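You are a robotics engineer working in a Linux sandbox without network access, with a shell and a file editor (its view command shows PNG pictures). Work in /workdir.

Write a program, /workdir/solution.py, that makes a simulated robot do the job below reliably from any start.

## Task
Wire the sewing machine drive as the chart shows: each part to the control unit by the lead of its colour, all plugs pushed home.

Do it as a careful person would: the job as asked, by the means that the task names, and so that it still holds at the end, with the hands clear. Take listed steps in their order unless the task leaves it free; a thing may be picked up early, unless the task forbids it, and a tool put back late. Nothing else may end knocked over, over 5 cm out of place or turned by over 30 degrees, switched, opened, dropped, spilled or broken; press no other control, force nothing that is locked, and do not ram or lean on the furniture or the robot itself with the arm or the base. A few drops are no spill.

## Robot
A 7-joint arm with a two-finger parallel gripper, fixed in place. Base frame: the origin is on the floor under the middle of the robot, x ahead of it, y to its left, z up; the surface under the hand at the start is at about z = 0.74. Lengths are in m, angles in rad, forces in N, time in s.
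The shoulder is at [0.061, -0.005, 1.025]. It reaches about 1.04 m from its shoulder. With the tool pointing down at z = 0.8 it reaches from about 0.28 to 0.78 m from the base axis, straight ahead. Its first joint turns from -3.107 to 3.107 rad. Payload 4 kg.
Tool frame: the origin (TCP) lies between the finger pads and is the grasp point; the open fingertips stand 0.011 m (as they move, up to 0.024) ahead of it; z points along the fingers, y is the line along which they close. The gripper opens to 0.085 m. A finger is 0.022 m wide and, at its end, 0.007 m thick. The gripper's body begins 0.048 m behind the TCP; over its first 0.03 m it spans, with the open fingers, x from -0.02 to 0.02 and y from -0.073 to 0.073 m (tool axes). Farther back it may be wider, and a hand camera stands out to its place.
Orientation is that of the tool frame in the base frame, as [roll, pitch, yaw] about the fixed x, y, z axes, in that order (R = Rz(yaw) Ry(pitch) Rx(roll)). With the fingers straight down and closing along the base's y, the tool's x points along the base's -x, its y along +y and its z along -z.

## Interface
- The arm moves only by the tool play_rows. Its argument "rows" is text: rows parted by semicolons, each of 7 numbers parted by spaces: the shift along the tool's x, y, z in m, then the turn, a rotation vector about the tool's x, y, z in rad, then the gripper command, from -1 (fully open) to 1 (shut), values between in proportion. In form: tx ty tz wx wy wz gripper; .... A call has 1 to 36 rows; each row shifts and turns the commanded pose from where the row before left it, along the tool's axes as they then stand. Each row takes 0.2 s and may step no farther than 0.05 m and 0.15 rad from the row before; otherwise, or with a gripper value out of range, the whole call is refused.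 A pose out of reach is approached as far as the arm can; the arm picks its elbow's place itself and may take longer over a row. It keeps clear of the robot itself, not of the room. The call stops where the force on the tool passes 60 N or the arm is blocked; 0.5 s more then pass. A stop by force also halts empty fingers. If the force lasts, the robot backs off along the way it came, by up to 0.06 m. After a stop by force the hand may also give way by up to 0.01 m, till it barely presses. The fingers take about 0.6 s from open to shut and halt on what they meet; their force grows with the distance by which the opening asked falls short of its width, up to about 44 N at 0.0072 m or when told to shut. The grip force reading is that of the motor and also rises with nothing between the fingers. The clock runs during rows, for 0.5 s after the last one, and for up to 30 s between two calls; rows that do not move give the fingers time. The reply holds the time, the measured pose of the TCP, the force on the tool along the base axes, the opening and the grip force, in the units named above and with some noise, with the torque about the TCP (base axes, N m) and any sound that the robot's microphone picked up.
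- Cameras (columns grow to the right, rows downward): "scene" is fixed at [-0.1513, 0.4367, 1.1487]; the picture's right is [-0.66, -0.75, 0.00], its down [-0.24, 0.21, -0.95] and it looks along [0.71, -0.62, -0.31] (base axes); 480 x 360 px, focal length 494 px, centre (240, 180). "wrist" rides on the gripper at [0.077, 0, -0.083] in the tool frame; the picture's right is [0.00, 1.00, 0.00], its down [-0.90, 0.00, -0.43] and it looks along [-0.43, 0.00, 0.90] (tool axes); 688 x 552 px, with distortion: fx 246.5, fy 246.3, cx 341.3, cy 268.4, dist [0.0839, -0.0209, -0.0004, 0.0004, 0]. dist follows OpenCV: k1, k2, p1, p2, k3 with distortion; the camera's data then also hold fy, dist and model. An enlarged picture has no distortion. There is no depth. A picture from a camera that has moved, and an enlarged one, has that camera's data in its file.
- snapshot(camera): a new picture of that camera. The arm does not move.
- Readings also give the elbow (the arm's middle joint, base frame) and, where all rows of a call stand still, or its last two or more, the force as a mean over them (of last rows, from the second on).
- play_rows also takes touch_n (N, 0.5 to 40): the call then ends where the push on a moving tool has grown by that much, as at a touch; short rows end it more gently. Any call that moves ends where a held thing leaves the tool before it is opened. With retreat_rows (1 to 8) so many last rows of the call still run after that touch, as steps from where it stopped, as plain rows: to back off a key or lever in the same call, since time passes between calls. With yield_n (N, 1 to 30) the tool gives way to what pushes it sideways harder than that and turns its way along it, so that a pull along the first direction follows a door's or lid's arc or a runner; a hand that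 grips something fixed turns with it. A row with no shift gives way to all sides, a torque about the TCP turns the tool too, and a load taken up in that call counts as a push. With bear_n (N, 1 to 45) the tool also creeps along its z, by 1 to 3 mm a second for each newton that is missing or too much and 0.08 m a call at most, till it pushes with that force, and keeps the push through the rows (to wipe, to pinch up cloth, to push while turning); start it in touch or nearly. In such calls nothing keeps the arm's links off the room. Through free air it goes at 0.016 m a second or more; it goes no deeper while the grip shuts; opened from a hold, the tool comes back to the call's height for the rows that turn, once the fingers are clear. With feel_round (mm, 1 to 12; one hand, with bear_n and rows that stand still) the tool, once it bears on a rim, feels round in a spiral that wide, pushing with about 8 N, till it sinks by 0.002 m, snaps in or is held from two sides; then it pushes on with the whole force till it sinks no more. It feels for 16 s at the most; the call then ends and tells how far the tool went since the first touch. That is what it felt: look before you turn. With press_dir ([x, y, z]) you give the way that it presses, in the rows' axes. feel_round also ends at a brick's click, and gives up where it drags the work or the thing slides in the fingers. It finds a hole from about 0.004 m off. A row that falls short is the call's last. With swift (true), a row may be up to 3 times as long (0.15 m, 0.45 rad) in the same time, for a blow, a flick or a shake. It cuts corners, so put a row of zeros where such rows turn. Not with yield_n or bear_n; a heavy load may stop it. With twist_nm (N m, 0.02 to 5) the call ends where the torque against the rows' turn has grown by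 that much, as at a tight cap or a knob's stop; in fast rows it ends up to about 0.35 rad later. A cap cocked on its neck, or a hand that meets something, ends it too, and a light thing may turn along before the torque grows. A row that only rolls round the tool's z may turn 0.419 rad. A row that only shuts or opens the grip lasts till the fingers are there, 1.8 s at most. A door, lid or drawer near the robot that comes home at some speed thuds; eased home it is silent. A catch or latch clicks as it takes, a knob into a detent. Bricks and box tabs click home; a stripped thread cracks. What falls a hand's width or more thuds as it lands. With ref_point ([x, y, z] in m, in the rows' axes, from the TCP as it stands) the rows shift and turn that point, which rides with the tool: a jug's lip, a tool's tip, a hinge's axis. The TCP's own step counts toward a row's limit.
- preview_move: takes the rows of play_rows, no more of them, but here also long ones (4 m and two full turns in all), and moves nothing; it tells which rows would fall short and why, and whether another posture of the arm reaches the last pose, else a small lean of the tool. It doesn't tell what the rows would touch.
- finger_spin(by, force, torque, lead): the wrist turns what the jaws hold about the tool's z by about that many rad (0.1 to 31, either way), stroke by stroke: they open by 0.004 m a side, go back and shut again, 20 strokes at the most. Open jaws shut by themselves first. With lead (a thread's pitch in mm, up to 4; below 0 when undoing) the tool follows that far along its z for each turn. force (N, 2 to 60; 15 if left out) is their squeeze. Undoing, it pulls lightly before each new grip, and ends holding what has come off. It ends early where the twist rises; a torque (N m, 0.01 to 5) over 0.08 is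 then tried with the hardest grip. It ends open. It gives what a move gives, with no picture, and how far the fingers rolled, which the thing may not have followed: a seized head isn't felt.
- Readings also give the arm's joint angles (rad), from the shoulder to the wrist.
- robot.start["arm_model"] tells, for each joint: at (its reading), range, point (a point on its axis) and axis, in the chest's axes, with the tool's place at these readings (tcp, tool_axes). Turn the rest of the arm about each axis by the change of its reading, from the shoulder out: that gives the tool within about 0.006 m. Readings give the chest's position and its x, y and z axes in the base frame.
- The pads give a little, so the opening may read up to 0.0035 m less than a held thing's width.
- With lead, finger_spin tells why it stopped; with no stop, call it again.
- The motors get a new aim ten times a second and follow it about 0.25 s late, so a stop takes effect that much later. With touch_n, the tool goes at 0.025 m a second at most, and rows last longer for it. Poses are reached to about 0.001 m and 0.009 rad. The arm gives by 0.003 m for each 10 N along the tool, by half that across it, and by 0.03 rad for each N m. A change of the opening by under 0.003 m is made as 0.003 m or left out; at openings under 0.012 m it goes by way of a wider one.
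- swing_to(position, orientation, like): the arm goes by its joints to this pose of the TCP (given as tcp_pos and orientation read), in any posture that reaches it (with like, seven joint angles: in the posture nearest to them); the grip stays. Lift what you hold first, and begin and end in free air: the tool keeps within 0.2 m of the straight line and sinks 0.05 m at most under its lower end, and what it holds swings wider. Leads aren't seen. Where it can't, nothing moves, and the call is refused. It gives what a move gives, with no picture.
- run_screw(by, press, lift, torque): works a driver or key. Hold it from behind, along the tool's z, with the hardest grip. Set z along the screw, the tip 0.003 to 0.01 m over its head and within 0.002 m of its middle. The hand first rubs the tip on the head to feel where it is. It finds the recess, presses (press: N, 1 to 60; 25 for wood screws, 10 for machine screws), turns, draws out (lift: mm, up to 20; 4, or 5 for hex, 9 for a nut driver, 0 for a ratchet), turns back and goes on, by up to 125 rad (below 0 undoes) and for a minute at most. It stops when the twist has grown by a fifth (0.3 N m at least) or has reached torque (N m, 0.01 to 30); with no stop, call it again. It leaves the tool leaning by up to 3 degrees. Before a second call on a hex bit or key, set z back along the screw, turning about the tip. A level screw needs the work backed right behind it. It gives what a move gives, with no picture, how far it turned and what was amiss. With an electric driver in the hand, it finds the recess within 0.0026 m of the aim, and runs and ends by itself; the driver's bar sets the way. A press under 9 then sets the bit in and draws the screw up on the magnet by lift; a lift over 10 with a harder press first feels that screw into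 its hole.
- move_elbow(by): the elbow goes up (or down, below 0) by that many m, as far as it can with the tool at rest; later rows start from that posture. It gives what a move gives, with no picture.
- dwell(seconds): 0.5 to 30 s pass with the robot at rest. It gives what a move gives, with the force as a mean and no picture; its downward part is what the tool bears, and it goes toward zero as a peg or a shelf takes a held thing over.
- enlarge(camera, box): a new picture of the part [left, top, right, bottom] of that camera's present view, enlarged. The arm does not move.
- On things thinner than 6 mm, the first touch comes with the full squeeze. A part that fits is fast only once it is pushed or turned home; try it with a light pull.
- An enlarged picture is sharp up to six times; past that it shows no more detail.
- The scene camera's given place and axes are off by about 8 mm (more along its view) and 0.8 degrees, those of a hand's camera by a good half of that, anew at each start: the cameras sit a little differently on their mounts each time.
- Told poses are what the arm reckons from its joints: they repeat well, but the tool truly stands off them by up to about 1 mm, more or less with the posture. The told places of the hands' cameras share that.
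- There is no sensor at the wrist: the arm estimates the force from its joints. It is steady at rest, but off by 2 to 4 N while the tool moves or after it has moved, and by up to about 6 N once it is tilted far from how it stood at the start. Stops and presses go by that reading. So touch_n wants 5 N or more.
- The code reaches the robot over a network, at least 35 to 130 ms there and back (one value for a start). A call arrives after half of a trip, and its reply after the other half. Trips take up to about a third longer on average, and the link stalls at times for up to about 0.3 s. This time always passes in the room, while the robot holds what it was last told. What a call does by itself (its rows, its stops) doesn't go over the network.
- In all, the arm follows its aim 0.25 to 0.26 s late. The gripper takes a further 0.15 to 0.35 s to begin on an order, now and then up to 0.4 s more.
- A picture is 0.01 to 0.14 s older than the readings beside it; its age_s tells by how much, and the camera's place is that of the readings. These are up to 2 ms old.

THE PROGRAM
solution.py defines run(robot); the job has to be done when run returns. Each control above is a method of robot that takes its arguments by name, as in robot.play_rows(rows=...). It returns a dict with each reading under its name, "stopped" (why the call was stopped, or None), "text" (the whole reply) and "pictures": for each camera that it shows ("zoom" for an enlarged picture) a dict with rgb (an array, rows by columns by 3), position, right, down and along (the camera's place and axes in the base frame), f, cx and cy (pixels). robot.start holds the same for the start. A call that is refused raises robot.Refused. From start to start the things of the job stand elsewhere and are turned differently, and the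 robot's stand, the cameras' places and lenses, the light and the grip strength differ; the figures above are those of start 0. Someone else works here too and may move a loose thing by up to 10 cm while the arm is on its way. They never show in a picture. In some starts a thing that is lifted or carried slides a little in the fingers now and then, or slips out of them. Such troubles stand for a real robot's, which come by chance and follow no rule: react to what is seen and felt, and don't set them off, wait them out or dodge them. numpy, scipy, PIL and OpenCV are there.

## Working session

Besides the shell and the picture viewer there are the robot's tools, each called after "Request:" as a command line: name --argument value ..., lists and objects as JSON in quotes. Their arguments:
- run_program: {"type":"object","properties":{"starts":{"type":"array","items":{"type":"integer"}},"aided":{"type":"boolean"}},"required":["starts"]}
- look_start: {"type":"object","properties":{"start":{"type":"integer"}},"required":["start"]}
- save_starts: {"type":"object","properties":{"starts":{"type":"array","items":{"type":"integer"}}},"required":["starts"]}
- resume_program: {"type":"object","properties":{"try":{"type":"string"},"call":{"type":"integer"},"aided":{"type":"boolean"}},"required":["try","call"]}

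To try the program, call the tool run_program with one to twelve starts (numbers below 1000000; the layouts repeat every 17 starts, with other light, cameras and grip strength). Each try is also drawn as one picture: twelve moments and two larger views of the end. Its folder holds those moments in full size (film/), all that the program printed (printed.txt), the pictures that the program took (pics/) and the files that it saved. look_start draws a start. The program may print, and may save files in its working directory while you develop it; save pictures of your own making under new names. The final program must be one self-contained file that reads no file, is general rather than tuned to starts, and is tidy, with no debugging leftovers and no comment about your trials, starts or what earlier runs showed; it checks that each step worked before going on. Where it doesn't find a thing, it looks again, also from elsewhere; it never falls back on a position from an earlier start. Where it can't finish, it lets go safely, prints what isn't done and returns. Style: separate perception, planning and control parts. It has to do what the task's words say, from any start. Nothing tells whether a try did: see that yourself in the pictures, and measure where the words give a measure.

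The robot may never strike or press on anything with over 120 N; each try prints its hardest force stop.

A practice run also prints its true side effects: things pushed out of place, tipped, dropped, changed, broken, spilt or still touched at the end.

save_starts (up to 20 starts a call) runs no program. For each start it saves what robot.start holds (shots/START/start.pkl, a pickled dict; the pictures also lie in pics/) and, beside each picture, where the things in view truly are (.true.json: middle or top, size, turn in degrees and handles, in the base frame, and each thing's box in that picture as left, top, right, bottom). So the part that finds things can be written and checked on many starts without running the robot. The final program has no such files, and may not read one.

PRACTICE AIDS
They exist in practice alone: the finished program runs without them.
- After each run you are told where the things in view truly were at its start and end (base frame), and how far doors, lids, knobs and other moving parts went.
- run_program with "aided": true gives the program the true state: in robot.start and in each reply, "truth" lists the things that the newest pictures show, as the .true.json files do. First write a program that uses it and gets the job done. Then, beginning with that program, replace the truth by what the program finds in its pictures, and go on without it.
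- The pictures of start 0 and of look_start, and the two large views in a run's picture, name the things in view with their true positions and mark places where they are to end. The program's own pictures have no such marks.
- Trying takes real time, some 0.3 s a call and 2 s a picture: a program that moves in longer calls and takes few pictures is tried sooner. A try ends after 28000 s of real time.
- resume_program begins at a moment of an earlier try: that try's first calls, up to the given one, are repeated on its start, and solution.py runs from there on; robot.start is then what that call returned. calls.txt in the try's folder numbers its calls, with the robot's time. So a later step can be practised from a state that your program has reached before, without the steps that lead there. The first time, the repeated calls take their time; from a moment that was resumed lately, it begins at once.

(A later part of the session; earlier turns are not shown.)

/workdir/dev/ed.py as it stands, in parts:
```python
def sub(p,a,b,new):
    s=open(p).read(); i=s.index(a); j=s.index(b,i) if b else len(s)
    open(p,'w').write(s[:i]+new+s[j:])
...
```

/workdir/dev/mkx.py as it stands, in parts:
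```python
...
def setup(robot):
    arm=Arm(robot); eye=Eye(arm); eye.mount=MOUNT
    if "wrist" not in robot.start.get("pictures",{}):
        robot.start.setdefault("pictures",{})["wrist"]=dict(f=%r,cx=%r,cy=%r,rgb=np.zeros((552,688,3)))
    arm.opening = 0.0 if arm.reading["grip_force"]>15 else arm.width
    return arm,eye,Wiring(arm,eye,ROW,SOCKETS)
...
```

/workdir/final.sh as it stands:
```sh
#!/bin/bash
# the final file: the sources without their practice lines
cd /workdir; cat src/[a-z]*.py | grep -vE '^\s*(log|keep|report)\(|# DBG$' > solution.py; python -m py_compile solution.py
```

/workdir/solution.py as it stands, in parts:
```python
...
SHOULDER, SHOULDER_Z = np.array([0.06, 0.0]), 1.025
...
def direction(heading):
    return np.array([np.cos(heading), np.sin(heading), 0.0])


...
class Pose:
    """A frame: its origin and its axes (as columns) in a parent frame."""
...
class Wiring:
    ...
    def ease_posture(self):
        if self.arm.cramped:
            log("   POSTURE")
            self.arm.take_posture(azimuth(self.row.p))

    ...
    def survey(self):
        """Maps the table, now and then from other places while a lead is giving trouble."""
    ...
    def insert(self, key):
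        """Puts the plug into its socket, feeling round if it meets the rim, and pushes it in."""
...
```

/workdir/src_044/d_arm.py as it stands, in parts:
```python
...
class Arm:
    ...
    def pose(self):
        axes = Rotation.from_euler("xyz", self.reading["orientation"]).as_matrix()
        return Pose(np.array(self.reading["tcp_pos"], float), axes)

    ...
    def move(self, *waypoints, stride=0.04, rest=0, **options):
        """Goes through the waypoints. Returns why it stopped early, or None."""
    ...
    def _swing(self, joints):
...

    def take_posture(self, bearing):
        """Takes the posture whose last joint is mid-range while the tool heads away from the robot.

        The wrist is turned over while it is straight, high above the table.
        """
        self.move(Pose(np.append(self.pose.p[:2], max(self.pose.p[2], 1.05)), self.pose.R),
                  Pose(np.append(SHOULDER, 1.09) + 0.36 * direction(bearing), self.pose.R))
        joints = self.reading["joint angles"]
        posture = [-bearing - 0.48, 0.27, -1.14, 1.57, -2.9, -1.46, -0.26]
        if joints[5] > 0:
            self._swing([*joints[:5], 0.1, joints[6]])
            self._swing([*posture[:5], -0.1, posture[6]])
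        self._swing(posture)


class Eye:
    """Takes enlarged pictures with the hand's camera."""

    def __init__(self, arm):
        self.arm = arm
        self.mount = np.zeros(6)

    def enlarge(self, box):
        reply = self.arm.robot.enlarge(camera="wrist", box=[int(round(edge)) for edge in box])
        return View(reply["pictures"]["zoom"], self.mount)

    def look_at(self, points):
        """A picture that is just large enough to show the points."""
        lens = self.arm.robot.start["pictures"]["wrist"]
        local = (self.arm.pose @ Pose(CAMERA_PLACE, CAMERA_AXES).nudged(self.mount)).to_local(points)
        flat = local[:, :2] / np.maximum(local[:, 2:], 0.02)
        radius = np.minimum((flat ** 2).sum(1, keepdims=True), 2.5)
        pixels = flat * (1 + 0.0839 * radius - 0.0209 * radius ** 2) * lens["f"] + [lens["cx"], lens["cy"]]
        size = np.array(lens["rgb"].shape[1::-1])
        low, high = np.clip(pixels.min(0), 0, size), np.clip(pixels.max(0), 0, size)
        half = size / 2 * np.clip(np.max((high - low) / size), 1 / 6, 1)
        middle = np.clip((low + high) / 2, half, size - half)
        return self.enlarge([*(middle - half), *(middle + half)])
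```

```bash
cd /workdir; cat src/c_plan.py
```

```text
# --------------------------------------------------------------------------------------------
# Planning: where the hand may be and where it looks from
#
# The row's frame lies on the table under the middle of the control unit's face.
# --------------------------------------------------------------------------------------------

LEAN, MOST_WINDING = np.radians([15, 165])
IN_HAND = Pose(np.array([-0.002, 0.0, 0.021]), tool_axes(0, LEAN).T)
PUSHING_TILTS = np.radians([(50, 0), (38, 0), (30, -14), (30, 14), (20, 0)])
CALIBRATION_VIEWS = [(0, 20, 0, 0.27), (-35, 20, 0, 0.25), (-20, 30, 15, 0.21), (0, 5, 25, 0.24),
                     (0, 33, 0, 0.22), (0, 5, -25, 0.24), (20, 30, -15, 0.21), (35, 20, 0, 0.25)]


def hand_points(opening):
    """Corners of the fingers, the gripper's body and the camera, in the tool's frame."""
    half = opening / 2
    boxes = [(-0.011, 0.011, half + 0.007, 0.024), (-0.011, 0.011, half + 0.013, 0.008),
             (-0.012, 0.012, half + 0.027, -0.02), (-0.02, 0.02, half + 0.045, -0.048),
             (-0.02, 0.02, 0.073, -0.07), (-0.055, -0.033, 0.015, -0.085), (0.069, 0.097, 0.016, -0.085),
             (-0.038, 0.038, 0.038, -0.10), (-0.04, 0.08, 0.048, -0.14), (-0.045, 0.045, 0.045, -0.22)]
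    return np.array([[x, side * y, z] for back, front, y, z in boxes for x in (back, front) for side in (-1, 1)])


def room_to_devices(tool, opening, row):
    """How far the hand stays in front of the devices, whose upper parts stand back."""
    depth, _, height = row.to_local(tool.to_parent(hand_points(opening))).T
    return np.min(np.interp(height, [0.095, 0.1, 0.15, 0.16, 0.28, 0.29], [0, 0.012, 0.012, 0.022, 0.022, 1]) - depth)


def meets_plugs(tool, opening, seated):
    """Whether the fingers or their knuckles would touch one of the plugs in the sockets."""
    spine = np.arange(-0.035, 0.02, 0.006)[:, None] * [1, 0, 0]
    x, y, z = tool.to_local(np.reshape([plug.to_parent(spine) for plug in seated], (-1, 3))).T
    reach = opening / 2 + np.interp(-z, [-0.024, -0.008, 0.02, 0.048], [0.007, 0.013, 0.027, 0.045])
    return np.any((np.abs(x) < 0.021) & (np.abs(y) < reach + 0.009) & (z < 0.033))


def viewpoint(target, axes, distance, above_fingers=0.0):
    """The tool pose that puts the target at this distance, so many rad above the picture's middle."""
    sight = CAMERA_AXES @ [0, -np.sin(above_fingers), np.cos(above_fingers)]
    return Pose(target - axes @ (CAMERA_PLACE + distance * sight), axes)


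def seated_pose(socket):
    return Pose(socket.to_parent([-BODY_LENGTH / 2, 0, 0]), socket.R)


def socket_viewpoint(socket):
    """Close to the pose in which the hand will hold the plug there, so that both share their errors."""
    return (seated_pose(socket) @ IN_HAND.inverse()).shifted(socket.R @ [-0.02, 0, 0.02])


def inserting_pose(colour, socket, held):
    """The tool pose that has the held plug home. A round tip lets the hand roll to reach a far socket."""
    rolls = [0] if colour in FLAT_TIPPED else np.radians([0, 6, -6, 12, -12, 18, -18])
    tools = [seated_pose(socket).rolled(roll) @ held.inverse() for roll in rolls]
    return min(tools, key=lambda tool: np.linalg.norm(out_of_reach(tool, 0.03)))


def pushing_pose(socket, gap, lean, roll):
    """The pose with the front corners of the fingers just behind a plug that stands out by the gap."""
    axes = tool_axes(socket.heading, lean, roll)
    return Pose(socket.to_parent([-gap - BODY_LENGTH - 0.003, 0, 0]) - axes @ [-0.011, 0, 0.021], axes)


def at_height(tool, height):
    """The pose, raised so that the tool stands at least this high above the table."""
    return tool.shifted(UP * max(0, TABLE_Z + height - tool.p[2]))


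def off_table(tool, opening):
    """The pose, drawn back along the fingers until they clear the table."""
    lacking = max(0, TABLE_Z + 0.001 - tool.to_parent(hand_points(opening))[:, 2].min())
    return tool.shifted(tool.R[:, 2] * lacking / tool.R[2, 2])


def survey_viewpoint(row, side):
    tool = viewpoint(row.to_parent([-0.17, side, 0]), tool_axes(row.heading), 0.34, 0.3)
    return kept_clear(tool, IDLE_OPENING, row, 0.02)


def out_of_reach(tool, margin=0.0):
    """The level shift that would bring the wrist within the arm's reach."""
    wrist = tool.to_parent([0, 0, -HAND_LENGTH])
    outward = wrist[:2] - SHOULDER
    limits = np.add(WRIST_REACH, [margin, -margin])
    nearest, farthest = np.sqrt(np.maximum(limits ** 2 - (wrist[2] - SHOULDER_Z) ** 2, 0))
    radius = np.linalg.norm(outward)
    return np.append(outward * (np.clip(radius, nearest, farthest) / radius - 1), 0)


def overwound(tool):
    """Whether the wrist is so near the end of its range that the next move might have to turn it right round."""
    return abs(winding(heading_and_tilt(tool)[0], tool.p)) > MOST_WINDING


def kept_clear(tool, opening, row, margin):
    """The pose, drawn within the arm's reach and back from the devices."""
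    tool = tool.shifted(out_of_reach(tool, margin))
    return tool.shifted(row.R[:, 0] * min(0, room_to_devices(tool, opening, row) - margin))


def clear_route(start, waypoints, opening, row):
    """The way through the waypoints, with a margin to all limits that narrows only at its ends."""
    poses = [start]
    for waypoint in waypoints:
        poses += steps_between(poses[-1], waypoint, 0.03)
    margins = [min(0.02, *(0.3 * np.linalg.norm(pose.p - end.p) for end in (start, poses[-1]))) for pose in poses]
    return [kept_clear(pose, opening, row, margin) for pose, margin in zip(poses[1:-1], margins[1:])] + poses[-1:]


def close_viewpoints(thing, lean, above_fingers, opening, row):
    """Poses to look at a thing on the table from, best first: those with the hand headed like it."""
    across = np.copysign(np.pi / 2, wrap(thing.heading - row.heading))
    choices = []
    for rank, heading in enumerate((thing.heading, row.heading + across, row.heading - across, row.heading)):
        wanted = viewpoint(thing.p, tool_axes(heading, lean), 0.195, above_fingers)
        tool = kept_clear(wanted, opening, row, 0.008)
        choices.append((np.linalg.norm(tool.p - wanted.p) + 0.025 * rank + overwound(tool), tool))
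    return [tool for _, tool in sorted(choices, key=lambda choice: choice[0])]


@dataclass
class Leash:
    """A cable that is fast at the anchor and spans no more than this to its tail, a point in the tool's frame."""
    anchor: np.ndarray
    tail: np.ndarray
    span: float

    def limit(self, route):
        """The route, lowered or drawn in wherever the cable wouldn't reach."""
        span = max(self.span, np.linalg.norm((route[-1].to_parent(self.tail) - self.anchor)[:2]) + 0.004)
        leashed = []
        for tool in route:
            reach = tool.to_parent(self.tail) - self.anchor
            flat = min(np.linalg.norm(reach[:2]), span - 0.004)
            rise = min(reach[2], np.sqrt(span ** 2 - flat ** 2))
            leashed.append(tool.shifted(np.append(reach[:2] * flat / np.linalg.norm(reach[:2]), rise) - reach))
        return leashed


# --------------------------------------------------------------------------------------------
# Planning: grips, and what to do next
# --------------------------------------------------------------------------------------------

EASY_COST, MOST_COST, MOST_CABLE_COST = 80, 220, 280


@dataclass
class Grasp:
    thing: Pose
    tool: Pose
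    opening: float
    cost: float = 0.0
    fit_to_insert: bool = True
    askew: float = 0.0


@dataclass
class Choice:
    """A socket, the loose plug meant for it as the survey has it, and what a close look has added."""
    key: tuple
    rough: Pose = None
    plug: Pose = None
    view: View = None
    grasp: Grasp = None

    @property
    def cost(self):
        return self.grasp.cost if self.grasp else MOST_COST


def obstruction(view, colour, plug=None):
    """How much each pixel is in the fingers' way: plugs more than cables, and most what lies on this plug."""
    layer = np.max(list(view.leads.values()), 0)
    size = int(0.009 * view.focal / (view.camera.p[2] - TABLE_Z))
    own = np.zeros(layer.shape, np.uint8)
    if plug is not None:
        tip = CORNERS * [TIP_LENGTH[colour] / 2, 0.006, 0.005] + [(BODY_LENGTH + TIP_LENGTH[colour]) / 2, 0, 0]
        for part in (*plug_surface(colour), tip):
            pixels = view.project(plug.to_parent(part * [1, 1.15, 1]))
            cv2.fillConvexPoly(own, cv2.convexHull(pixels.astype(np.int32)), 1)
    layer = layer * (1 - own)
    thick = cv2.morphologyEx(layer, cv2.MORPH_OPEN, disc(size))
    thick = cv2.dilate(thick, np.ones((size // 3, size // 3), np.uint8)) * layer
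    foreign = np.max([view.leads[other] for other in HUES if other != colour], 0)
    return layer + 4 * thick, 4 * foreign * own


def grasps_at(thing, width, axes, cost, view, obstacles, row, seated, fit_to_insert=False, askew=0.0, most_rise=0.0048):
    """The grips with these axes that are deep enough and free of the devices, priced by what lies under them."""
    deepest = Pose(thing.p - axes @ IN_HAND.p, axes)
    foot = level_pose(thing.p, thing.heading)
    beside, on_top = obstacles
    for gap, surcharge in ((0.005, 0), (0.0028, 10)):
        opening = width + 2 * gap
        tool = off_table(deepest, opening)
        if (tool.p[2] - deepest.p[2] < most_rise and room_to_devices(tool, opening, row) > 0.002
                and not meets_plugs(tool, opening, seated) and not out_of_reach(tool).any() and not overwound(tool)):
            strips = [(beside, sorted((side * (width / 2 + 0.001), side * (opening / 2 + 0.008)))) for side in (-1, 1)]
            clutter = sum(view.sample(level_grid(foot, (-0.013, 0.0135), sides, thing.p[2] - TABLE_Z), layer).sum()
                          for layer, sides in strips + [(on_top, (-width / 2, width / 2))])
            yield Grasp(thing, tool, opening, cost + surcharge + clutter, fit_to_insert, askew)


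def own_roll(colour, plug):
    """How far the plug is rolled from the nearest attitude in which its socket takes it upright."""
    return wrap(plug.roll, np.pi if colour in FLAT_TIPPED else np.pi / 2)


def width_across(colour, roll):
    return BODY_WIDTH[colour] * abs(np.cos(roll)) + BODY_HEIGHT * abs(np.sin(roll))


def plug_grasps(view, colour, plug, row, seated):
    """Ways to grip the plug. Only some of them let the hand put it into a socket."""
    pitch = np.clip(-np.arcsin(plug.R[2, 0]), -0.25, 0.25)
    obstacles = obstruction(view, colour, plug)
    grasps = []
    for about, lean, roll in product((0, np.pi), (LEAN, 0), np.radians([0, -11, 11, -22, 22])):
        axes = tool_axes(plug.heading + about, lean - pitch * np.cos(about), roll * np.cos(about))
        askew = own_roll(colour, plug.rolled(-roll))
        twisted = abs(askew) * (colour in FLAT_TIPPED)
        for shift in np.array([0, -3, -6, -9, -13, -17, 5, 10, 15]) / 1000:
            direct = about == 0 and lean == LEAN and -0.01 < shift <= 0 and twisted < 0.8
            cost = 1500 * abs(shift) + 100 * abs(roll) + (60 * ramp(twisted, 0.2, 0.6) if direct else 110 + 5 * about)
            spot = level_pose(plug.p + shift * plug.R[:, 0], plug.heading).rolled(roll)
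            width = width_across(colour, askew)
            grasps += grasps_at(spot, width, axes, cost, view, obstacles, row, seated, direct, askew,
                                0.002 if abs(shift) > 0.014 else 0.0048)
    return grasps


def roll_in_fingers(colour, askew, width):
    """The plug's roll against the pads, which may or may not have squared it. None if the width fits neither."""
    rolls = (0, askew) if abs(askew) > 0.3 else (0,)
    return next((roll for roll in rolls if -0.002 < width - width_across(colour, roll) < 0.0012), None)


def squared(held):
    """A plug's pose in the tool's frame once the pads have centred it and lined it up, without its roll."""
    x, _, z = IN_HAND.R.T @ held.R[:, 0]
    return Pose(held.p * [1, 0, 1], IN_HAND.R @ turn([0, -np.arctan2(z, x), 0]))


def ranked(grasps, failed):
    """The grips, cheapest first. A grip costs more for each like it that has failed."""
    def failures(grasp):
        return sum(np.linalg.norm(grasp.tool.p - tool.p) < 0.005
                   and np.linalg.norm(turn_between(grasp.tool.R, tool.R)) < 0.15 for tool in failed)

    priced = [replace(grasp, cost=grasp.cost + 100 * failures(grasp)) for grasp in grasps]
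    return sorted(priced, key=lambda grasp: grasp.cost)


def stands_on_edge(colour, plug):
    return colour in FLAT_TIPPED and abs(own_roll(colour, plug)) > 0.5


def way_out(view, plug):
    """How far to slide the plug along itself before lifting it, so that no cable rides up on it."""
    layer = np.max(list(view.leads.values()), 0)

    def crossed(along):
        return all(view.sample(level_grid(level_pose(plug.p, plug.heading), along, sides, 0.01), layer).sum() > 8
                   for sides in ((-0.015, -0.011), (0.011, 0.015)))

    return -0.03 if crossed((0.01, 0.03)) else 0.04 if crossed((-0.045, -0.012)) else 0.0


def cable_tilts(spot):
    """The ways to hold the fingers astride a cable, and what each costs."""
    return [(tool_axes(spot.heading + about, lean), 5 * about + 100 * lean)
            for about in (0, np.pi) for lean in (0, LEAN, 2 * LEAN)]


def cable_hold(survey, course, along, failed):
    """A place to grip the cable, about so far along its course and headed back, and how far along it is."""
    def cost(item):
        spot, length = item
        return abs(length - along) + 0.1 * sum(np.linalg.norm((spot.p - pose.p)[:2]) < 0.03 for pose in failed)

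    spots = [(spot.reversed(), index * survey.STRIDE) for index, spot in enumerate(course)
             if survey.row.to_local(spot.p)[0] > survey.edge + 0.03 and index * survey.STRIDE < CABLE_LENGTH - 0.15]
    for spot, length in sorted(spots, key=cost):
        tools = [Pose(spot.p + 0.023 * UP, axes) for axes, _ in cable_tilts(spot)]
        if any(room_to_devices(tool, 0.018, survey.row) > 0.006 for tool in tools):
            return spot, length
    raise Setback("no free stretch of the lead is in sight")


def second_viewpoint(tool, spot, opening, row):
    """A pose beside the first, across the cable, from which its height shows."""
    sides = [kept_clear(tool.shifted(side * spot.R[:, 1]), opening, row, 0.008) for side in (0.05, -0.05)]
    return max(sides, key=lambda side: abs((side.p - tool.p) @ spot.R[:, 1]))


def cable_grasps(views, colour, around, row, seated):
    """Ways to grip the cable near a place, and in line with it. A raised cable is taken deeper in the fingers."""
    obstacles = obstruction(views[0], colour)
    grasps = []
    for spot in filter(None, (at_cable_height(views, colour, spot) for spot in cable_spots(views[0], colour, around))):
        along, across, _ = np.abs(around.to_local(spot.p))
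        astray = 1000 * along + 3000 * across + 40 * abs(wrap(spot.heading - around.heading))
        spot = spot.shifted(-UP * min(0.007, spot.p[2] - TABLE_Z - CABLE_WIDTH / 2))
        for axes, cost in cable_tilts(spot):
            grasps += grasps_at(spot, CABLE_WIDTH + 0.003, axes, cost + astray, views[0], obstacles, row, seated,
                                most_rise=0.01)
    return grasps


def free_place(survey, start, leash, trail=0.0, least_move=0.04, least_span=0.0):
    """Where to take a plug from the start, or its cable so far ahead of it, for the plug to lie with room around it.

    A long trail comes to lie in a bow, and the rest of its lead needs room to the table's edge. A lead
    that no socket holds needs more, as it could slide off as a whole.
    """
    away = survey.grid - np.append(start[:2], survey.grid[0, 0, 2])
    distance = np.linalg.norm(away, axis=2) + 1e-6
    move = distance - np.interp(trail, [0, 0.1, 0.3], [0, 0.1, 0.18])
    lying = survey.grid - away * (1 - np.maximum(move, 0) / distance)[..., None]
    depth = survey.row.to_local(lying)[..., 0]
    hand_depth, hand_side, _ = np.moveaxis(survey.row.to_local(survey.grid), -1, 0)
    excesses = [(6, 0.035 - survey.room(lying)), (3, least_move - move),
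                (3, depth + 0.1), (3, survey.edge + 0.1 - depth), (3, np.abs(hand_side) - 0.36),
                (10, hand_depth + 0.09), (10, survey.edge + 0.04 + min(0.1, trail / 2) - hand_depth)]
    if leash is None:
        excesses += [(4, survey.edge + 0.15 - depth)]
    else:
        span = np.linalg.norm(survey.grid - leash.anchor, axis=2)
        excesses += [(20, span - leash.span + (0.01 if trail else 0.05)), (5, least_span - span)]
    cost = move + sum(weight * np.maximum(excess, 0) for weight, excess in excesses)
    return np.append(survey.grid.reshape(-1, 3)[cost.argmin(), :2], TABLE_Z + BODY_HEIGHT / 2)


def cable_swing(hold, place, end, trail, leash, row):
    """How far to turn a cable that is put down: a short trail points back, a long one along the row."""
    way, along_row = end - place, row.R[:, 1]
    if trail > 0.14:
        way = along_row * ((way if leash is None else place - leash.anchor) @ along_row)
    return np.clip(wrap(np.arctan2(way[1], way[0]) - hold.heading), -1.2, 1.2)


def plug_swing(plug, row):
    """How far to turn a plug that is put down, so that it doesn't point away from the row."""
    off = wrap(plug.heading - row.heading)
    return np.clip(np.clip(off, -1.5, 1.5) - off, -1.2, 1.2)


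def righting_swing(place, leash, row, earlier):
    """How far to turn a plug that its cable holds on edge. A level bend in the cable rolls it flat.

    It is turned towards its anchor first, and after some tries the other way.
    """
    beside = (place - (leash.anchor if leash else row.p)) @ row.R[:, 1]
    return -np.copysign(1.8, beside) * (-1) ** ((earlier + 2) // 4)


def laid_at(place, thing, tool, swing):
    """The held thing's pose at the place, turned by the swing as far as the wrist allows."""
    wound = winding(heading_and_tilt(tool)[0], place)
    return level_pose(place, thing.heading + np.clip(wound + swing, -MOST_WINDING, MOST_WINDING) - wound)


def covering(sockets, colour, plugs):
    """How badly this lead, once it is wired, will lie on or between these plugs."""
    first, second = (socket for key, socket in sockets.items() if key[0] == colour)
    ends = np.array([first.to_parent([-0.038, 0, 0]), second.to_parent([-0.038, 0, 0])])
    depth = np.sqrt(CABLE_LENGTH ** 2 - np.sum((ends[1] - ends[0]) ** 2)) / 2.1
    share = np.linspace(0, 1, 60)[:, None]
    loop = (ends[0] + share * (ends[1] - ends[0]) - 4 * depth * share * (1 - share) * first.R[:, 0])[:, :2]
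    loop = np.vstack([first.p[:2], loop, second.p[:2]]).astype(np.float32)
    inside = np.array([cv2.pointPolygonTest(loop, plug.p[:2].tolist(), True) for plug in plugs])
    to_sockets = np.array([np.linalg.norm((ends - plug.p)[:, :2], axis=1).min() for plug in plugs])
    return (np.sum(1 - ramp(np.abs(inside), 0.02, 0.06)) + np.sum(1 - ramp(to_sockets, 0.05, 0.09))
            + (len(set(inside > 0)) == 2) + 0.1 * np.sum(inside > 0))


def next_lead(survey, sockets, filled, tries, waiting):
    """The lead to work on: one that is half done, else the first in the order with the least tangling."""
    empty = {colour: sum(key[0] == colour and key not in filled for key in sockets) for colour in waiting}
    harm = {(early, late): covering(sockets, early, survey.plugs[late]) + 1.5 * (late in survey.over[early])
            + 6 * (empty[late] < empty[early]) + 1.5 * max(0, tries[early] - tries[late] - 3)
            for early, late in permutations(waiting, 2)}
    order = min(permutations(waiting), key=lambda order: sum(harm[pair] for pair in combinations(order, 2)))
    log("   order", *order, {c: o for c, o in survey.over.items() if o})
    return order[0]


def next_plugs(survey, sockets, empty, tries):
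    """The choices of a lead's loose plug and empty socket, in the order in which to consider them.

    The inner plug goes first, unless the outer one could then be pushed off the table. The plugs
    keep their left and right, and so the cable keeps its own bend. A lead that lies under another
    gets no second choice: it is better drawn out than plugged in from there.
    """
    row = survey.row
    plugs = sorted(survey.plugs[empty[0][0]], key=lambda plug: -row.to_local(plug.p)[0])
    if not plugs:
        return [Choice(empty[0])]
    if len(plugs) == 1:
        return [Choice(min(empty, key=lambda key: np.linalg.norm(sockets[key].p - plugs[0].p)), plugs[0])]
    if (int(row.to_local(plugs[1].p)[0] < survey.edge + 0.105) + tries // 2) % 2:
        plugs.reverse()
    choices = [Choice(max(empty, key=lambda key: -plug.to_local(other.p)[1] * row.to_local(sockets[key].p)[1]), plug)
               for plug, other in permutations(plugs)]
    return choices[:1] if survey.over[empty[0][0]] else choices
```

```bash
cd /workdir; cat src/b3_plugs.py
```

```text
# --------------------------------------------------------------------------------------------
# Perception: the plugs
#
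# A plug's pose lies in the middle of its body, with x towards the tip and y along its width.
# --------------------------------------------------------------------------------------------

def plug_likeness(view, colour, centres, headings):
    """For each centre and heading, how much the picture looks like a plug that lies there."""
    own = view.leads[colour]
    maybe = np.maximum(own, 0.5 * np.max([view.leads[other] for other in COLOURS if other != colour], 0))
    end, side = BODY_LENGTH / 2, BODY_WIDTH[colour] / 2
    axes = Rotation.from_rotvec(headings[:, None] * UP).as_matrix()

    def look(layer, places, height=0.0):
        offsets = np.einsum("hij,pj->hpi", axes, [[x, y, height] for x, y in places])
        return view.sample(centres[:, None, None] + offsets, layer)

    def beyond(places):
        return np.minimum(look(own, places, BODY_HEIGHT / 2), look(own, places, -BODY_HEIGHT / 2)).mean(-1)

    body = look(maybe, [(x, y * (side - 0.0015)) for x in np.linspace(-0.012, 0.012, 5) for y in (-1, 0, 1)])
    tail = look(maybe, [(-end - back, 0) for back in (0.004, 0.009, 0.015)])
    flanks = beyond([(x, y * (side + 0.002)) for x in (-0.01, 0, 0.01) for y in (-1, 1)])
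    front = beyond([(end + 0.002, -0.005), (end + 0.002, 0.005), (end + 0.016, 0)])
    shoulders = beyond([(-end - 0.004, y * 0.0065) for y in (-1, 1)])
    return body.mean(-1) + 0.4 * tail.mean(-1) - 0.5 * flanks - 0.5 * front - 0.3 * shoulders


def spot_plugs(view, colour, grid, most=3):
    """Likeness and rough pose of the plugs on a level grid of points 1 mm apart, best first."""
    thick = cv2.blur(view.sample(grid, view.leads[colour]) * view.shows(grid), (11, 11))[::2, ::2]
    order = np.argsort(-thick, axis=None)[:min(1500, (thick > 0.5).sum())]
    if not len(order):
        return []
    centres = grid[::2, ::2].reshape(-1, 3)[order]
    headings = np.radians(np.arange(0, 360, 7.5))
    likeness = plug_likeness(view, colour, centres, headings)
    plugs = []
    while len(plugs) < most and likeness.max() > 0.85:
        place, way = np.unravel_index(likeness.argmax(), likeness.shape)
        plug = level_pose(centres[place], headings[way])
        plugs.append((likeness.max(), plug))
        along, across, _ = np.abs(plug.to_local(centres)).T
        likeness[(along < 0.024) & (across < 0.0105)] = 0
    return plugs


def level_grid(frame, xs, ys, height=BODY_HEIGHT / 2):
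    """Points 1 mm apart in the ranges of a level frame, at this height above the table."""
    x, y = np.meshgrid(np.arange(*xs, 0.001), np.arange(*ys, 0.001), indexing="ij")
    return frame.to_parent(np.stack([x, y, np.full_like(x, TABLE_Z + height - frame.p[2])], -1))


@cache
def plug_surface(colour):
    """Points on the rounded body and on the cone behind it."""
    quarter = np.linspace(0, np.pi / 2, 4)
    corner = np.array([[np.cos(a) * np.cos(b), np.sin(a) * np.cos(b), np.sin(b)] for a in quarter for b in quarter])
    half = np.array([BODY_LENGTH, BODY_WIDTH[colour], BODY_HEIGHT]) / 2
    body = ((half - CORNER_RADIUS + CORNER_RADIUS * corner) * CORNERS[:, None]).reshape(-1, 3)
    cone = [[-half[0] - back, radius * np.cos(a), radius * np.sin(a)]
            for back, radius in zip((0, CONE_LENGTH), CONE_RADII) for a in np.radians(np.arange(0, 360, 15))]
    return body, np.array(cone)


def outline(view, colour, plug):
    """Points of the plug, in its own frame, on its outline in this view, and the outward normals there."""
    parts = plug_surface(colour)
    pixels = [view.project(plug.to_parent(part)).astype(np.float32) for part in parts]
    hulls = [cv2.convexHull(part, returnPoints=False)[:, 0] for part in pixels]
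    points, normals = [], []
    for this, other in ((0, 1), (1, 0)):
        ring = np.append(hulls[this], hulls[this][0])
        sides = np.diff(pixels[this][ring], axis=0)
        lengths = np.linalg.norm(sides, axis=1) + 1e-6
        marks = np.append(0, np.cumsum(lengths))
        for mark in np.linspace(0, marks[-1], (80, 30)[this], endpoint=False):
            i = np.searchsorted(marks, mark, "right") - 1
            share = (mark - marks[i]) / lengths[i]
            pixel = pixels[this][ring[i]] + share * sides[i]
            if cv2.pointPolygonTest(pixels[other][hulls[other]], pixel.tolist(), True) < -2:
                points.append((1 - share) * parts[this][ring[i]] + share * parts[this][ring[i + 1]])
                normals.append(sides[i, ::-1] * [1, -1] / lengths[i])
    return np.array(points), np.array(normals)


def match_outline(view, colour, plug, reach):
    """Looks across the outline for the place where the plug's colour ends."""
    points, normals = outline(view, colour, plug)
    pixels = view.project(plug.to_parent(points))
    scale = view.focal / view.camera.to_local(plug.p)[2]
    step = max(0.35, 0.00006 * scale)
    offsets = np.arange(-reach * scale / step - 8, reach * scale / step + 9) * step
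    lines = pixels[:, None] + offsets[None, :, None] * normals[:, None]
    shifts = [normals[:, None, ::-1] * [1, -1] * 3 * step * k for k in (-1, 0, 1)]
    rgb, match = (np.mean([read_pixels(layer, lines + shift) for shift in shifts], 0)
                  for layer in (view.rgb, view.leads[colour]))
    change = np.linalg.norm(gaussian_filter1d(rgb, 2, axis=1, order=1), axis=2)
    strength = change[:, 8:-8] * np.clip(match[:, 2:-14] - match[:, 14:-2], 0, 1)
    window = strength.argmax(1)[:, None] + np.arange(3, 14)
    weights = np.take_along_axis(change, window, 1)
    weights = np.clip(weights - 0.5 * weights.max(1, keepdims=True), 1e-9, None)
    edges = pixels + normals * ((weights * offsets[window]).sum(1) / weights.sum(1))[:, None]
    found = (strength.max(1) > 0.8) & view.shows(plug.to_parent(points))
    return points[found], normals[found] / scale, edges[found], len(points)


def fit_plug(views, colour, guess, slack, reaches=(0.003, 0.0015, 0.0008, 0.0004)):
    """The pose whose outline fits the views, and the least share of the outline that a view bears out.

    slack tells how far the pose is likely to be from the guess, along and about the guess's axes:
    as six numbers, or as rows of six if the plug can only move in some ways. The camera's places
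    may disagree a little between the views.
    """
    ways = np.diag(slack) if np.ndim(slack) == 1 else np.array(slack)

    def poses(x):
        plug = guess.nudged(x[:len(ways)] @ ways)
        return [plug] + [plug.shifted(0.0004 * shift) for shift in x[len(ways):].reshape(-1, 3)]

    def gaps(x):
        return [((view.project(plug.to_parent(points)) - edges) * normals).sum(1)
                for view, plug, (points, normals, edges, _) in zip(views, poses(x), matches)]

    def errors(x, scale):
        misfit = np.concatenate(gaps(x)) / scale
        return np.append(np.sign(misfit) * np.sqrt(np.log1p(misfit ** 2)), x)

    change = np.zeros(len(ways) + 3 * len(views) - 3)
    for reach in reaches:
        matches = [match_outline(view, colour, plug, reach) for view, plug in zip(views, poses(change))]
        change = least_squares(errors, change, x_scale="jac", max_nfev=15, args=(0.2 * reach,)).x
    support = min(np.sum(np.abs(gap) < 0.00035) / match[3] for gap, match in zip(gaps(change), matches))
    return poses(change)[0], support


def is_seated(view, plug, seated):
    """Whether this rough find is really one of the plugs in the sockets, seen against the table."""
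    for other in seated:
        along, across, _ = other.to_local(view.on_plane(view.project(plug.p), other.p, UP))
        if -0.028 < along < 0.04 and abs(across) < (0.018 if along > 0.01 else 0.008):
            return True
    return False


def plug_near(view, colour, guess, seated, radius=0.035):
    """The rough pose of the loose plug that this view shows nearest to the guess, or None."""
    grid = level_grid(level_pose(guess.p, guess.heading), (-radius, radius), (-radius, radius), guess.p[2] - TABLE_Z)
    found = [(likeness, plug) for likeness, plug in spot_plugs(view, colour, grid)
             if likeness > 1.0 and not is_seated(view, plug, seated)]

    def doubt(item):
        likeness, plug = item
        return np.linalg.norm(plug.p - guess.p) + 0.01 * abs(wrap(plug.heading - guess.heading)) - 0.06 * likeness

    return min(found, key=doubt)[1] if found else None


def crossing_point(views, points):
    """The point nearest to the lines of sight through these points."""
    sights = [(point - view.camera.p) / np.linalg.norm(point - view.camera.p) for view, point in zip(views, points)]
    across = [np.eye(3) - np.outer(sight, sight) for sight in sights]
    return np.linalg.solve(sum(across), sum(matrix @ point for matrix, point in zip(across, points)))


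def measure_plug(views, colour, guess, seated):
    """The full pose of a lying plug from two close views, or None if they don't agree on it."""
    starts = [guess.p]
    other = plug_near(views[1], colour, guess, seated)
    if other is not None:
        starts.append(crossing_point(views, [guess.p, other.p]))
    fits = []
    for roll in np.radians([0, 90, 45, -45] if colour in FLAT_TIPPED else [0, 45]):
        if all(support < 0.85 for _, support in fits):
            fits += [fit_plug(views, colour, Pose(start, guess.R).rolled(roll), [0.01, 0.01, 0.004, 0.2, 0.15, 0.2])
                     for start in starts]
    plug, support = max(fits, key=lambda fit: fit[1])
    log("   measure", colour, np.array([fit[1] for fit in fits]).round(2), plug.p, np.degrees(Rotation.from_matrix(plug.R).as_euler("xyz")).round(1))
    return plug if support > 0.35 else None


def plug_edges(view, colour, plug, roll):
    """The edges that show even between the fingers: for each, points in the plug's frame and normals in the view."""
    rolling = turn([roll, 0, 0])
    points, normals = outline(view, colour, plug.rolled(roll))
    points = points @ rolling.T
    on_cone = points[:, 0] < -BODY_LENGTH / 2 - 0.001
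    left = points[:, 1] > 0
    front, back = normals[:, 1] > 0.5, (normals[:, 1] < -0.5) & ~on_cone
    flanks = on_cone & (np.abs(normals[:, 1]) < 0.5)
    edges = [(points[part], normals[part]) for kind in (front, back, flanks) for part in (kind & left, kind & ~left)]
    angles = np.radians(np.linspace(35, 145, 10))
    arc = np.stack([np.zeros(10), np.cos(angles), np.sin(angles)], 1)
    ridge = np.linspace([0.0006, 0.004, BODY_HEIGHT / 2 - 0.0006], [0.0006, -0.004, BODY_HEIGHT / 2 - 0.0006], 10)
    for line in (arc * CONE_RADII[0], arc * CONE_RADII[1] - [CONE_LENGTH + 0.0007, 0, 0], ridge @ rolling.T):
        line = line - [BODY_LENGTH / 2, 0, 0]
        along = np.gradient(view.project(plug.to_parent(line)), axis=0)
        edges.append((line, along[:, ::-1] * [1, -1] / np.linalg.norm(along, axis=1, keepdims=True)))
    return [(points, normals) for points, normals in edges if len(points)]


def edge_slopes(view):
    """The slopes of brightness and hue to the right and downward, scaled so that any clear edge reaches 1."""
    shades = np.log(view.rgb + 10) @ np.float32([[0.33, 0.33, 0.33], [2, 0, -2], [-1, 2, -1]]).T
    slopes = np.array([gaussian_filter(shades, (2.5, 2.5, 0), order=order) for order in ((0, 1, 0), (1, 0, 0))])
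    steepness = np.sqrt((slopes ** 2).sum((0, 3)))
    return slopes / (cv2.dilate(steepness, disc(9)) + 1.5 * np.median(steepness))[..., None]


def edge_scores(view, colour, guess, roll, shifts, turns):
    """How well the plug's edges show, for each way in which it may be shifted and turned from the guess."""
    slopes, scores = edge_slopes(view), []
    for points, normals in plug_edges(view, colour, guess, roll):
        pixels = view.project(guess.to_parent(np.einsum("nij,pj->npi", turns, points) + shifts[:, None]))
        across = sum(read_pixels(slope, pixels) * part[:, None] for slope, part in zip(slopes, normals.T))
        scores.append(np.linalg.norm(across.mean(1), axis=1))
    return np.mean(scores, 0)


def measure_held_plug(looks, colour, expected, roll, most_slide):
    """The pose of the plug in the tool's frame, or None if it is gone or has shifted too far.

    Each look is a view and the tool's pose in it; edges of the background don't recur in the next.
    The pads leave the plug free only to slide and pitch, and its distance from the camera doesn't show.
    """
    sight = expected.to_local(CAMERA_PLACE)
    x, _, z = sight / np.linalg.norm(sight)
    slides, sides, pitches = (grid.ravel() for grid in np.meshgrid(
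        np.arange(-60, 61) * 0.00012, np.arange(-2, 3) * 0.00025, np.radians(np.arange(-30, 31))))
    shifts = np.stack([z * slides, sides, -x * slides], 1)
    turns = Rotation.from_rotvec(pitches[:, None] * [0, 1, 0]).as_matrix()
    scores = [edge_scores(view, colour, tool @ expected, roll, shifts, turns) for view, tool in looks]
    score = np.mean(scores, 0) - 10 * np.abs(slides) - 0.15 * np.abs(pitches)
    best = score.argmax()
    log("   held %.2f" % score[best], "slide %.1f side %.1f pitch %.0f" % (slides[best] * 1000, sides[best] * 1000, np.degrees(pitches[best])), "roll %.0f" % np.degrees(roll), "|", *expected.p.round(5), *Rotation.from_matrix(expected.R).as_rotvec().round(4))
    steady = abs(slides[best]) < most_slide and abs(pitches[best]) < 0.2
    return expected @ Pose(shifts[best], turns[best]) if steady and score[best] > 0.3 else None


def measure_gap(view, colour, socket):
    """How far the plug in this socket stands out from home, or None if there is none.

    The outline may take a bare stretch of the tip for the body, so the inner edges are asked as well.
    """
    home = seated_pose(realigned(view, socket))
    rolls, play = ([0], 0.02) if colour in FLAT_TIPPED else (np.radians([0, -30, 30]), 0.15)
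    slack = [0.01, 0.0004, 0.0002, play, 0.01, 0.03]
    fits = [fit_plug([view], colour, home.rolled(roll).shifted(-out * home.R[:, 0]), slack)
            for out in (0, 0.005, 0.01) for roll in rolls]
    plug, support = max(fits, key=lambda fit: fit[1])
    further = np.arange(50) * 0.0001
    scores = edge_scores(view, colour, plug.rolled(-plug.roll), plug.roll, np.outer(further, [-1, 0, 0]), [np.eye(3)])
    gap = -home.to_local(plug.p)[0] + max(0, further[scores.argmax()] - 0.0004)
    log("   gap 0 %.2f" % support, "[%.1f ]" % (-gap * 1000), (home.to_local(plug.p) * 1000).round(1), "roll %.0f" % np.degrees(plug.roll))
    return gap if support > 0.3 else None


def cable_start(plug):
    """The pose, headed along the cable, where it leaves the plug."""
    return level_pose(plug.to_parent([-BODY_LENGTH / 2 - CONE_LENGTH, 0, 0]), plug.heading + np.pi)


def cable_spots(view, colour, around):
    """Poses on the table behind the straight stretches of this cable near a place, headed about like that place."""
    grid = level_grid(around, (-0.035, 0.035), (-0.035, 0.035), CABLE_WIDTH / 2)[::2, ::2].reshape(-1, 3)
    centres = grid[view.sample(grid, view.leads[colour]) * view.shows(grid) > 0.5]
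    headings = around.heading + np.radians(np.arange(-90, 90, 7.5))
    axes = Rotation.from_rotvec(headings[:, None] * UP).as_matrix()

    def along(side):
        offsets = np.einsum("hij,pj->hpi", axes, [[x, side, 0] for x in np.linspace(-0.009, 0.009, 7)])
        return view.sample(centres[:, None, None] + offsets, view.leads[colour]).mean(-1)

    spots = []
    if len(centres):
        likeness = (along(-0.001) + along(0.001) - along(-0.0045) - along(0.0045)) / 2
        while likeness.max() > 0.7:
            place, way = np.unravel_index(likeness.argmax(), likeness.shape)
            spots.append(level_pose(centres[place], headings[way]))
            likeness[np.linalg.norm(centres - centres[place], axis=1) < 0.006] = 0
    return spots


def at_cable_height(views, colour, spot):
    """The spot of the first view, moved up its line of sight to where the second view shows the cable, or None."""
    sight = views[0].camera.p - spot.p
    rises = np.arange(-0.016, 0.076, 0.002)
    points = spot.p + rises[:, None] * sight / sight[2]
    stretches = points[:, None] + np.linspace(-0.006, 0.006, 5)[:, None] * spot.R[:, 0]
    match = (views[1].sample(stretches, views[1].leads[colour]) * views[1].shows(stretches)).mean(1)
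    runs, count = label(match > 0.6)
    for run in range(1, count + 1):
        point = points[runs == run].mean(0)
        if point[2] > TABLE_Z - 0.005 and np.ptp(rises[runs == run]) < 0.04:
            return Pose(point, spot.R) if point[2] > TABLE_Z + 0.008 else spot
    return None


def follow_line(worth, start, headings, stride, most_steps):
    """The best smooth way over a picture of what each pixel is worth, as rows of column, row and heading."""
    bends = np.linspace(-0.45, 0.45, 9)
    ways = np.array([[[*start, heading]] for heading in headings])
    scores = peaks = np.zeros(len(ways))
    best, best_score = ways[0], 0
    while len(ways) and ways.shape[1] <= most_steps:
        heads = (ways[:, -1, 2:] + bends).ravel()
        parents = np.repeat(np.arange(len(ways)), len(bends))
        places = ways[parents, -1, :2] + stride * np.stack([np.cos(heads), np.sin(heads)], 1)
        scores = scores[parents] + read_pixels(worth, places[None])[0] - 1.5 * np.tile(bends, len(ways)) ** 2
        peaks, states = np.maximum(peaks[parents], scores), np.column_stack([places, heads])
        order = np.argsort(-scores)
        order = order[np.sort(np.unique(np.round(states[order] / [2, 2, 0.15]), axis=0, return_index=True)[1])]
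        order = order[scores[order] > peaks[order] - 2][:200]
        ways, scores, peaks = np.hstack([ways[parents[order]], states[order, None]]), scores[order], peaks[order]
        if len(ways) and scores[0] > best_score:
            best, best_score = ways[0], scores[0]
    return best


class Survey:
    """A map of the table in front of the devices, with the loose plugs on it."""

    DEPTHS, SIDES, STRIDE = (-0.40, 0.0), (-0.65, 0.65), 0.004

    def __init__(self, views, row, filled):
        self.views, self.row = views, row
        self.grid = level_grid(row, self.DEPTHS, self.SIDES, 0.003)
        distances = [np.where(view.shows(self.grid), np.linalg.norm(self.grid - view.camera.p, axis=2), np.inf)
                     for view in views]
        nearest, seen = np.argmin(distances, 0), np.isfinite(np.min(distances, 0))

        def stitch(layers):
            return seen & (np.choose(nearest, [v.sample(self.grid, layer) for v, layer in zip(views, layers)]) > 0.5)

        self.bare = stitch([view.bare for view in views])
        self.leads = {colour: stitch([view.leads[colour] for view in views]) for colour in COLOURS}
        self.edge = self.DEPTHS[0] + 0.001 * np.argmax(self.bare.sum(1) > 0.5 * np.maximum(seen.sum(1), 200))
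        self.on_table = row.to_local(self.grid)[..., 0] > self.edge + 0.008
        self.plugs = {colour: self._plugs(views, colour, filled) for colour in COLOURS}
        self.pieces = {colour: self._pieces(colour) for colour in COLOURS}
        self.over = {colour: self._lying_over(colour) for colour in COLOURS}

    def _plugs(self, views, colour, filled):
        seated = [seated_pose(socket) for (name, _), socket in filled.items() if name == colour]
        grid = level_grid(self.row, (self.edge + (0.004 if colour == "white" else -0.02), 0.0), self.SIDES)
        found = []
        for view in views if len(seated) < 2 else []:
            for likeness, rough in spot_plugs(view, colour, grid, 4):
                if likeness < 1.05 or is_seated(view, rough, seated):
                    continue
                if view.shows(rough.to_parent(CORNERS * [0.025, 0.01, 0.007])).all():
                    plug, support = fit_plug([view], colour, rough, [0.01, 0.01, 0.0003, 0.03, 0.03, 0.3])
                    found.append((likeness + support, plug))
        plugs = []
        for rating, plug in sorted(found, key=lambda item: -item[0]):
            if rating > 1.45 and all(np.linalg.norm(plug.p - other.p) > 0.012 for other in plugs):
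                plugs.append(level_pose(plug.p, plug.heading))
        return plugs[:2 - len(seated)]

    def _pieces(self, colour):
        """The stretches of a lead that show on the table, without fringes and specks."""
        solid = cv2.morphologyEx((self.leads[colour] & self.on_table).astype(np.uint8), cv2.MORPH_OPEN, disc(3))
        count, parts, stats, _ = cv2.connectedComponentsWithStats(solid)
        return [parts == part for part in range(1, count) if np.hypot(*stats[part, 2:4]) > 28]

    def _lying_over(self, colour):
        """The colours of the leads that cross on top of this one, and so cut it in two."""
        between = sum(cv2.dilate(piece.astype(np.uint8), disc(17)) for piece in self.pieces[colour]) > 1
        return {other for other in COLOURS
                if other != colour and sum((between & piece).sum() for piece in self.pieces[other]) > 6}

    def pixels(self, points):
        """The map's column and row at these points."""
        return (self.row.to_local(points)[..., 1::-1] - [self.SIDES[0], self.DEPTHS[0]]) * 1000

    def room(self, points):
        """How far the bare table reaches round these points."""
        reach = cv2.distanceTransform(self.bare.astype(np.uint8), cv2.DIST_L2, 5)
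        return read_pixels(reach, self.pixels(points)) / 1000

    def trace(self, colour, start, spread=0.4):
        """Poses a stride apart along a lead from the start on, straight through crossings, as far as it shows.

        A raised cable jumps where two views meet, so each view in turn is used for all that it shows.
        """
        across = self.row.heading + np.pi / 2
        headings = across - start.heading + np.arange(-spread, spread + 0.1, 0.2)
        ways = []
        for view in sorted(self.views, key=lambda view: np.linalg.norm(view.camera.p - start.p))[:2]:
            shown = view.shows(self.grid)
            layers = {name: np.where(shown, view.sample(self.grid, view.leads[name]), layer) * self.on_table
                      for name, layer in self.leads.items()}
            worth = gaussian_filter(np.maximum(layers[colour], 0.5 * sum(layers.values())), 1.2) - 0.5
            worth[[0, -1]] = worth[:, [0, -1]] = -1
            origin = self.pixels(view.on_plane(view.project(start.p), self.grid[0, 0], UP))
            ways.append(follow_line(worth, origin, headings, self.STRIDE * 1000, CABLE_LENGTH / self.STRIDE))
        way = ways[1] if len(ways[1]) > len(ways[0]) + 5 else ways[0]
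        return [level_pose(self.grid[0, 0] + self.row.R @ [line, column, 0] / 1000, across - heading)
                for column, line, heading in way]

    def loose_end(self, colour, anchor):
        """The course of a lead whose loose plug doesn't show, from where it vanishes, and the length hidden."""
        if anchor is not None:
            course = self.trace(colour, cable_start(anchor))
        elif self.pieces[colour]:
            points = self.grid[cv2.erode(max(self.pieces[colour], key=np.sum).astype(np.uint8), disc(3)) > 0]
            course = self.trace(colour, level_pose(points[len(points) // 2], 0), np.pi)
            course = self.trace(colour, course[-1].reversed())
        else:
            return [], 0.0
        hidden = CABLE_LENGTH + BODY_LENGTH - len(course) * self.STRIDE
        return [pose.reversed() for pose in course[::-1]], hidden / (2 if anchor is None else 1)
```

```bash
cd /workdir; grep -n "swing_to" runs/044_start91/calls.txt | head; awk '$2>340 && $2<380' runs/044_start91/calls.txt; cat dev/ed.py; cat dev/x7.py
```

```text
2:2 7.3 s swing_to
3:3 17.2 s swing_to
4:4 21.9 s swing_to
225:225 380.8 s swing_to
226:226 389.9 s swing_to
227:227 394.6 s swing_to
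202 340.4 s play_rows
203 340.5 s enlarge
204 344.5 s play_rows
205 344.6 s enlarge
206 348.0 s play_rows
207 348.0 s enlarge
208 351.4 s play_rows
209 351.5 s enlarge
210 354.6 s play_rows
211 355.4 s play_rows
212 356.2 s play_rows
213 357.0 s play_rows
214 359.0 s play_rows
215 360.4 s play_rows
216 361.6 s play_rows
217 362.8 s play_rows
218 365.0 s play_rows
219 365.0 s enlarge
220 368.2 s play_rows
221 368.3 s enlarge
222 371.5 s play_rows
223 371.6 s enlarge
224 376.0 s play_rows
def sub(p,a,b,new):
    s=open(p).read(); i=s.index(a); j=s.index(b,i) if b else len(s)
    open(p,'w').write(s[:i]+new+s[j:])
def rep(p,a,b):
    s=open(p).read(); assert a in s,(p,a); open(p,'w').write(s.replace(a,b))
def run(robot):
    arm, eye, w = setup(robot)
    for key in SOCKETS:
        if key[0] in ("blue", "white", "green"):
            w.filled[key] = SOCKETS[key]; w.home[key] = 0.0003
    w.run()
    print(sorted(w.home))
```

```bash
cd /workdir; python - <<'E'
import sys; sys.path.insert(0,'dev')
from ed import *
sub('src/d_arm.py','    def take_posture(self, bearing):','\n\nclass Eye:','''    def take_posture(self, bearing):
        """Takes the posture whose last joint is mid-range while the tool heads away from the robot.

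        The wrist is turned over while it is straight, high above the table. Where the arm finds
        no way, it tries farther to one side.
        """
        for heading in (bearing, bearing - 0.7, bearing + 0.4):
            self.move(Pose(np.append(self.pose.p[:2], max(self.pose.p[2], 1.05)), self.pose.R),
                      Pose(np.append(SHOULDER, 1.09) + 0.36 * direction(heading), self.pose.R))
            joints = self.reading["joint angles"]
            posture = [-heading - 0.48, 0.27, -1.14, 1.57, -2.9, -1.46, -0.26]
            with suppress(self.robot.Refused):
                if joints[5] > 0:
                    self._swing([*joints[:5], 0.1, joints[6]])
                    self._swing([*posture[:5], -0.1, posture[6]])
                self._swing(posture)
                return
''')
E
cat > dev/x10.py <<'E'
def run(robot):
    arm, eye, w = setup(robot)
    robot.start.update({k: v for k, v in pickle.loads(START).items() if k not in robot.start})
    print(arm.reading["joint angles"])
    w.ease_posture()
    print(arm.reading["joint angles"], arm.cramped)
    w.survey()
E
python - <<'E'
import pickle
s=pickle.load(open('/workdir/shots/6/start.pkl','rb'))
d={k:s[k] for k in ('arm_model','chest position','chest axes')}
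open('/workdir/dev/x10.py','a').write('\nSTART=%r\n'%pickle.dumps(d))
E
python dev/mkx.py 044_start91 dev/x10.py; tail -12 solution.py | cut -c1-150
```

```text
    arm.opening = 0.0 if arm.reading["grip_force"]>15 else arm.width
    return arm,eye,Wiring(arm,eye,ROW,SOCKETS)

def run(robot):
    arm, eye, w = setup(robot)
    robot.start.update({k: v for k, v in pickle.loads(START).items() if k not in robot.start})
    print(arm.reading["joint angles"])
    w.ease_posture()
    print(arm.reading["joint angles"], arm.cramped)
    w.survey()

START=b"\x80\x04\x95\x10\x04\x00\x00\x00\x00\x00\x00}\x94(\x8c\tarm_model\x94}\x94(\x8c\x02at\x94]\x94(G?\xe5\x90W\xd1x-8G?\xcf\x1e\x8e`\x80sXG\xbf\xb
```

Request:
resume_program --try "044_start91" --call 209

```text
start 91: the program ran to its end; ended at 382 s after 12 calls; force stops 0; side effects: none; picture: runs/045_start91/film.png
truly, at the start (base frame, m): green lead middle [0.533, 0.133, 0.744]; green plug middle [0.436, 0.235, 0.746], turned 38.0 degrees; green plug middle [0.472, 0.261, 0.746], turned 35.0 degrees; blue lead middle [0.485, 0.096, 0.744]; blue plug middle [0.363, 0.169, 0.746], turned 52.0 degrees; blue plug middle [0.386, 0.196, 0.746], turned 49.0 degrees; yellow lead middle [0.176, 0.352, 0.743]; yellow plug middle [0.265, 0.241, 0.746], turned -132.0 degrees; yellow plug middle [0.295, 0.276, 0.746], turned -132.0 degrees; white lead middle [0.303, 0.445, 0.743]; white plug middle [0.362, 0.318, 0.746], turned -146.0 degrees; white plug middle [0.4, 0.344, 0.746], turned -146.0 degrees; red lead middle [0.664, 0.116, 0.743]; red plug middle [0.555, 0.204, 0.746], turned 42.0 degrees; red plug middle [0.589, 0.234, 0.746], turned 42.0 degrees
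truly, at the end (base frame, m): green lead middle [0.533, 0.133, 0.744]; green plug middle [0.438, 0.237, 0.746], turned 33.0 degrees; green plug middle [0.472, 0.261, 0.746], turned 35.0 degrees; blue lead middle [0.495, 0.106, 0.744]; blue plug middle [0.399, 0.202, 0.746], turned 44.0 degrees; blue plug middle [0.403, 0.217, 0.746], turned 44.0 degrees; yellow lead middle [0.176, 0.352, 0.743]; yellow plug middle [0.265, 0.241, 0.746], turned -132.0 degrees; yellow plug middle [0.295, 0.276, 0.746], turned -132.0 degrees; white lead middle [0.433, 0.194, 0.751]; white plug middle [0.311, 0.291, 0.746], turned 32.0 degrees; white plug middle [0.552, 0.309, 0.781], turned -45.0 degrees; red lead middle [0.557, 0.121, 0.76]; red plug middle [0.582, 0.279, 0.782], turned -45.0 degrees; red plug middle [0.717, 0.144, 0.782], turned -45.0 degrees
[1.881, 0.677, 1.178, 1.442, -0.625, 1.44, -3.058]
[-0.419, 0.265, -1.134, 1.571, -2.904, -1.456, -0.253] False
```

```bash
cd /workdir; cp -r src src_046; ./final.sh; python dev/lint.py; cp solution.py dev/final_046.py; wc -l solution.py; grep -nE "log\(|keep\(|report|DBG|pickle|traceback|open\(" solution.py | head; awk 'length>120' solution.py | wc -l
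```

```text
undefined []
long []
['    value = np.log(picture.max(2) + 20)', '    shades = np.log(view.rgb + 10) @ np.float32([[0.33, 0.33, 0.33], [2, 0, -2], [-1, 2, -1]]).T']
1889 solution.py
299:    value = np.log(picture.max(2) + 20)
612:    shades = np.log(view.rgb + 10) @ np.float32([[0.33, 0.33, 0.33], [2, 0, -2], [-1, 2, -1]]).T
0
```

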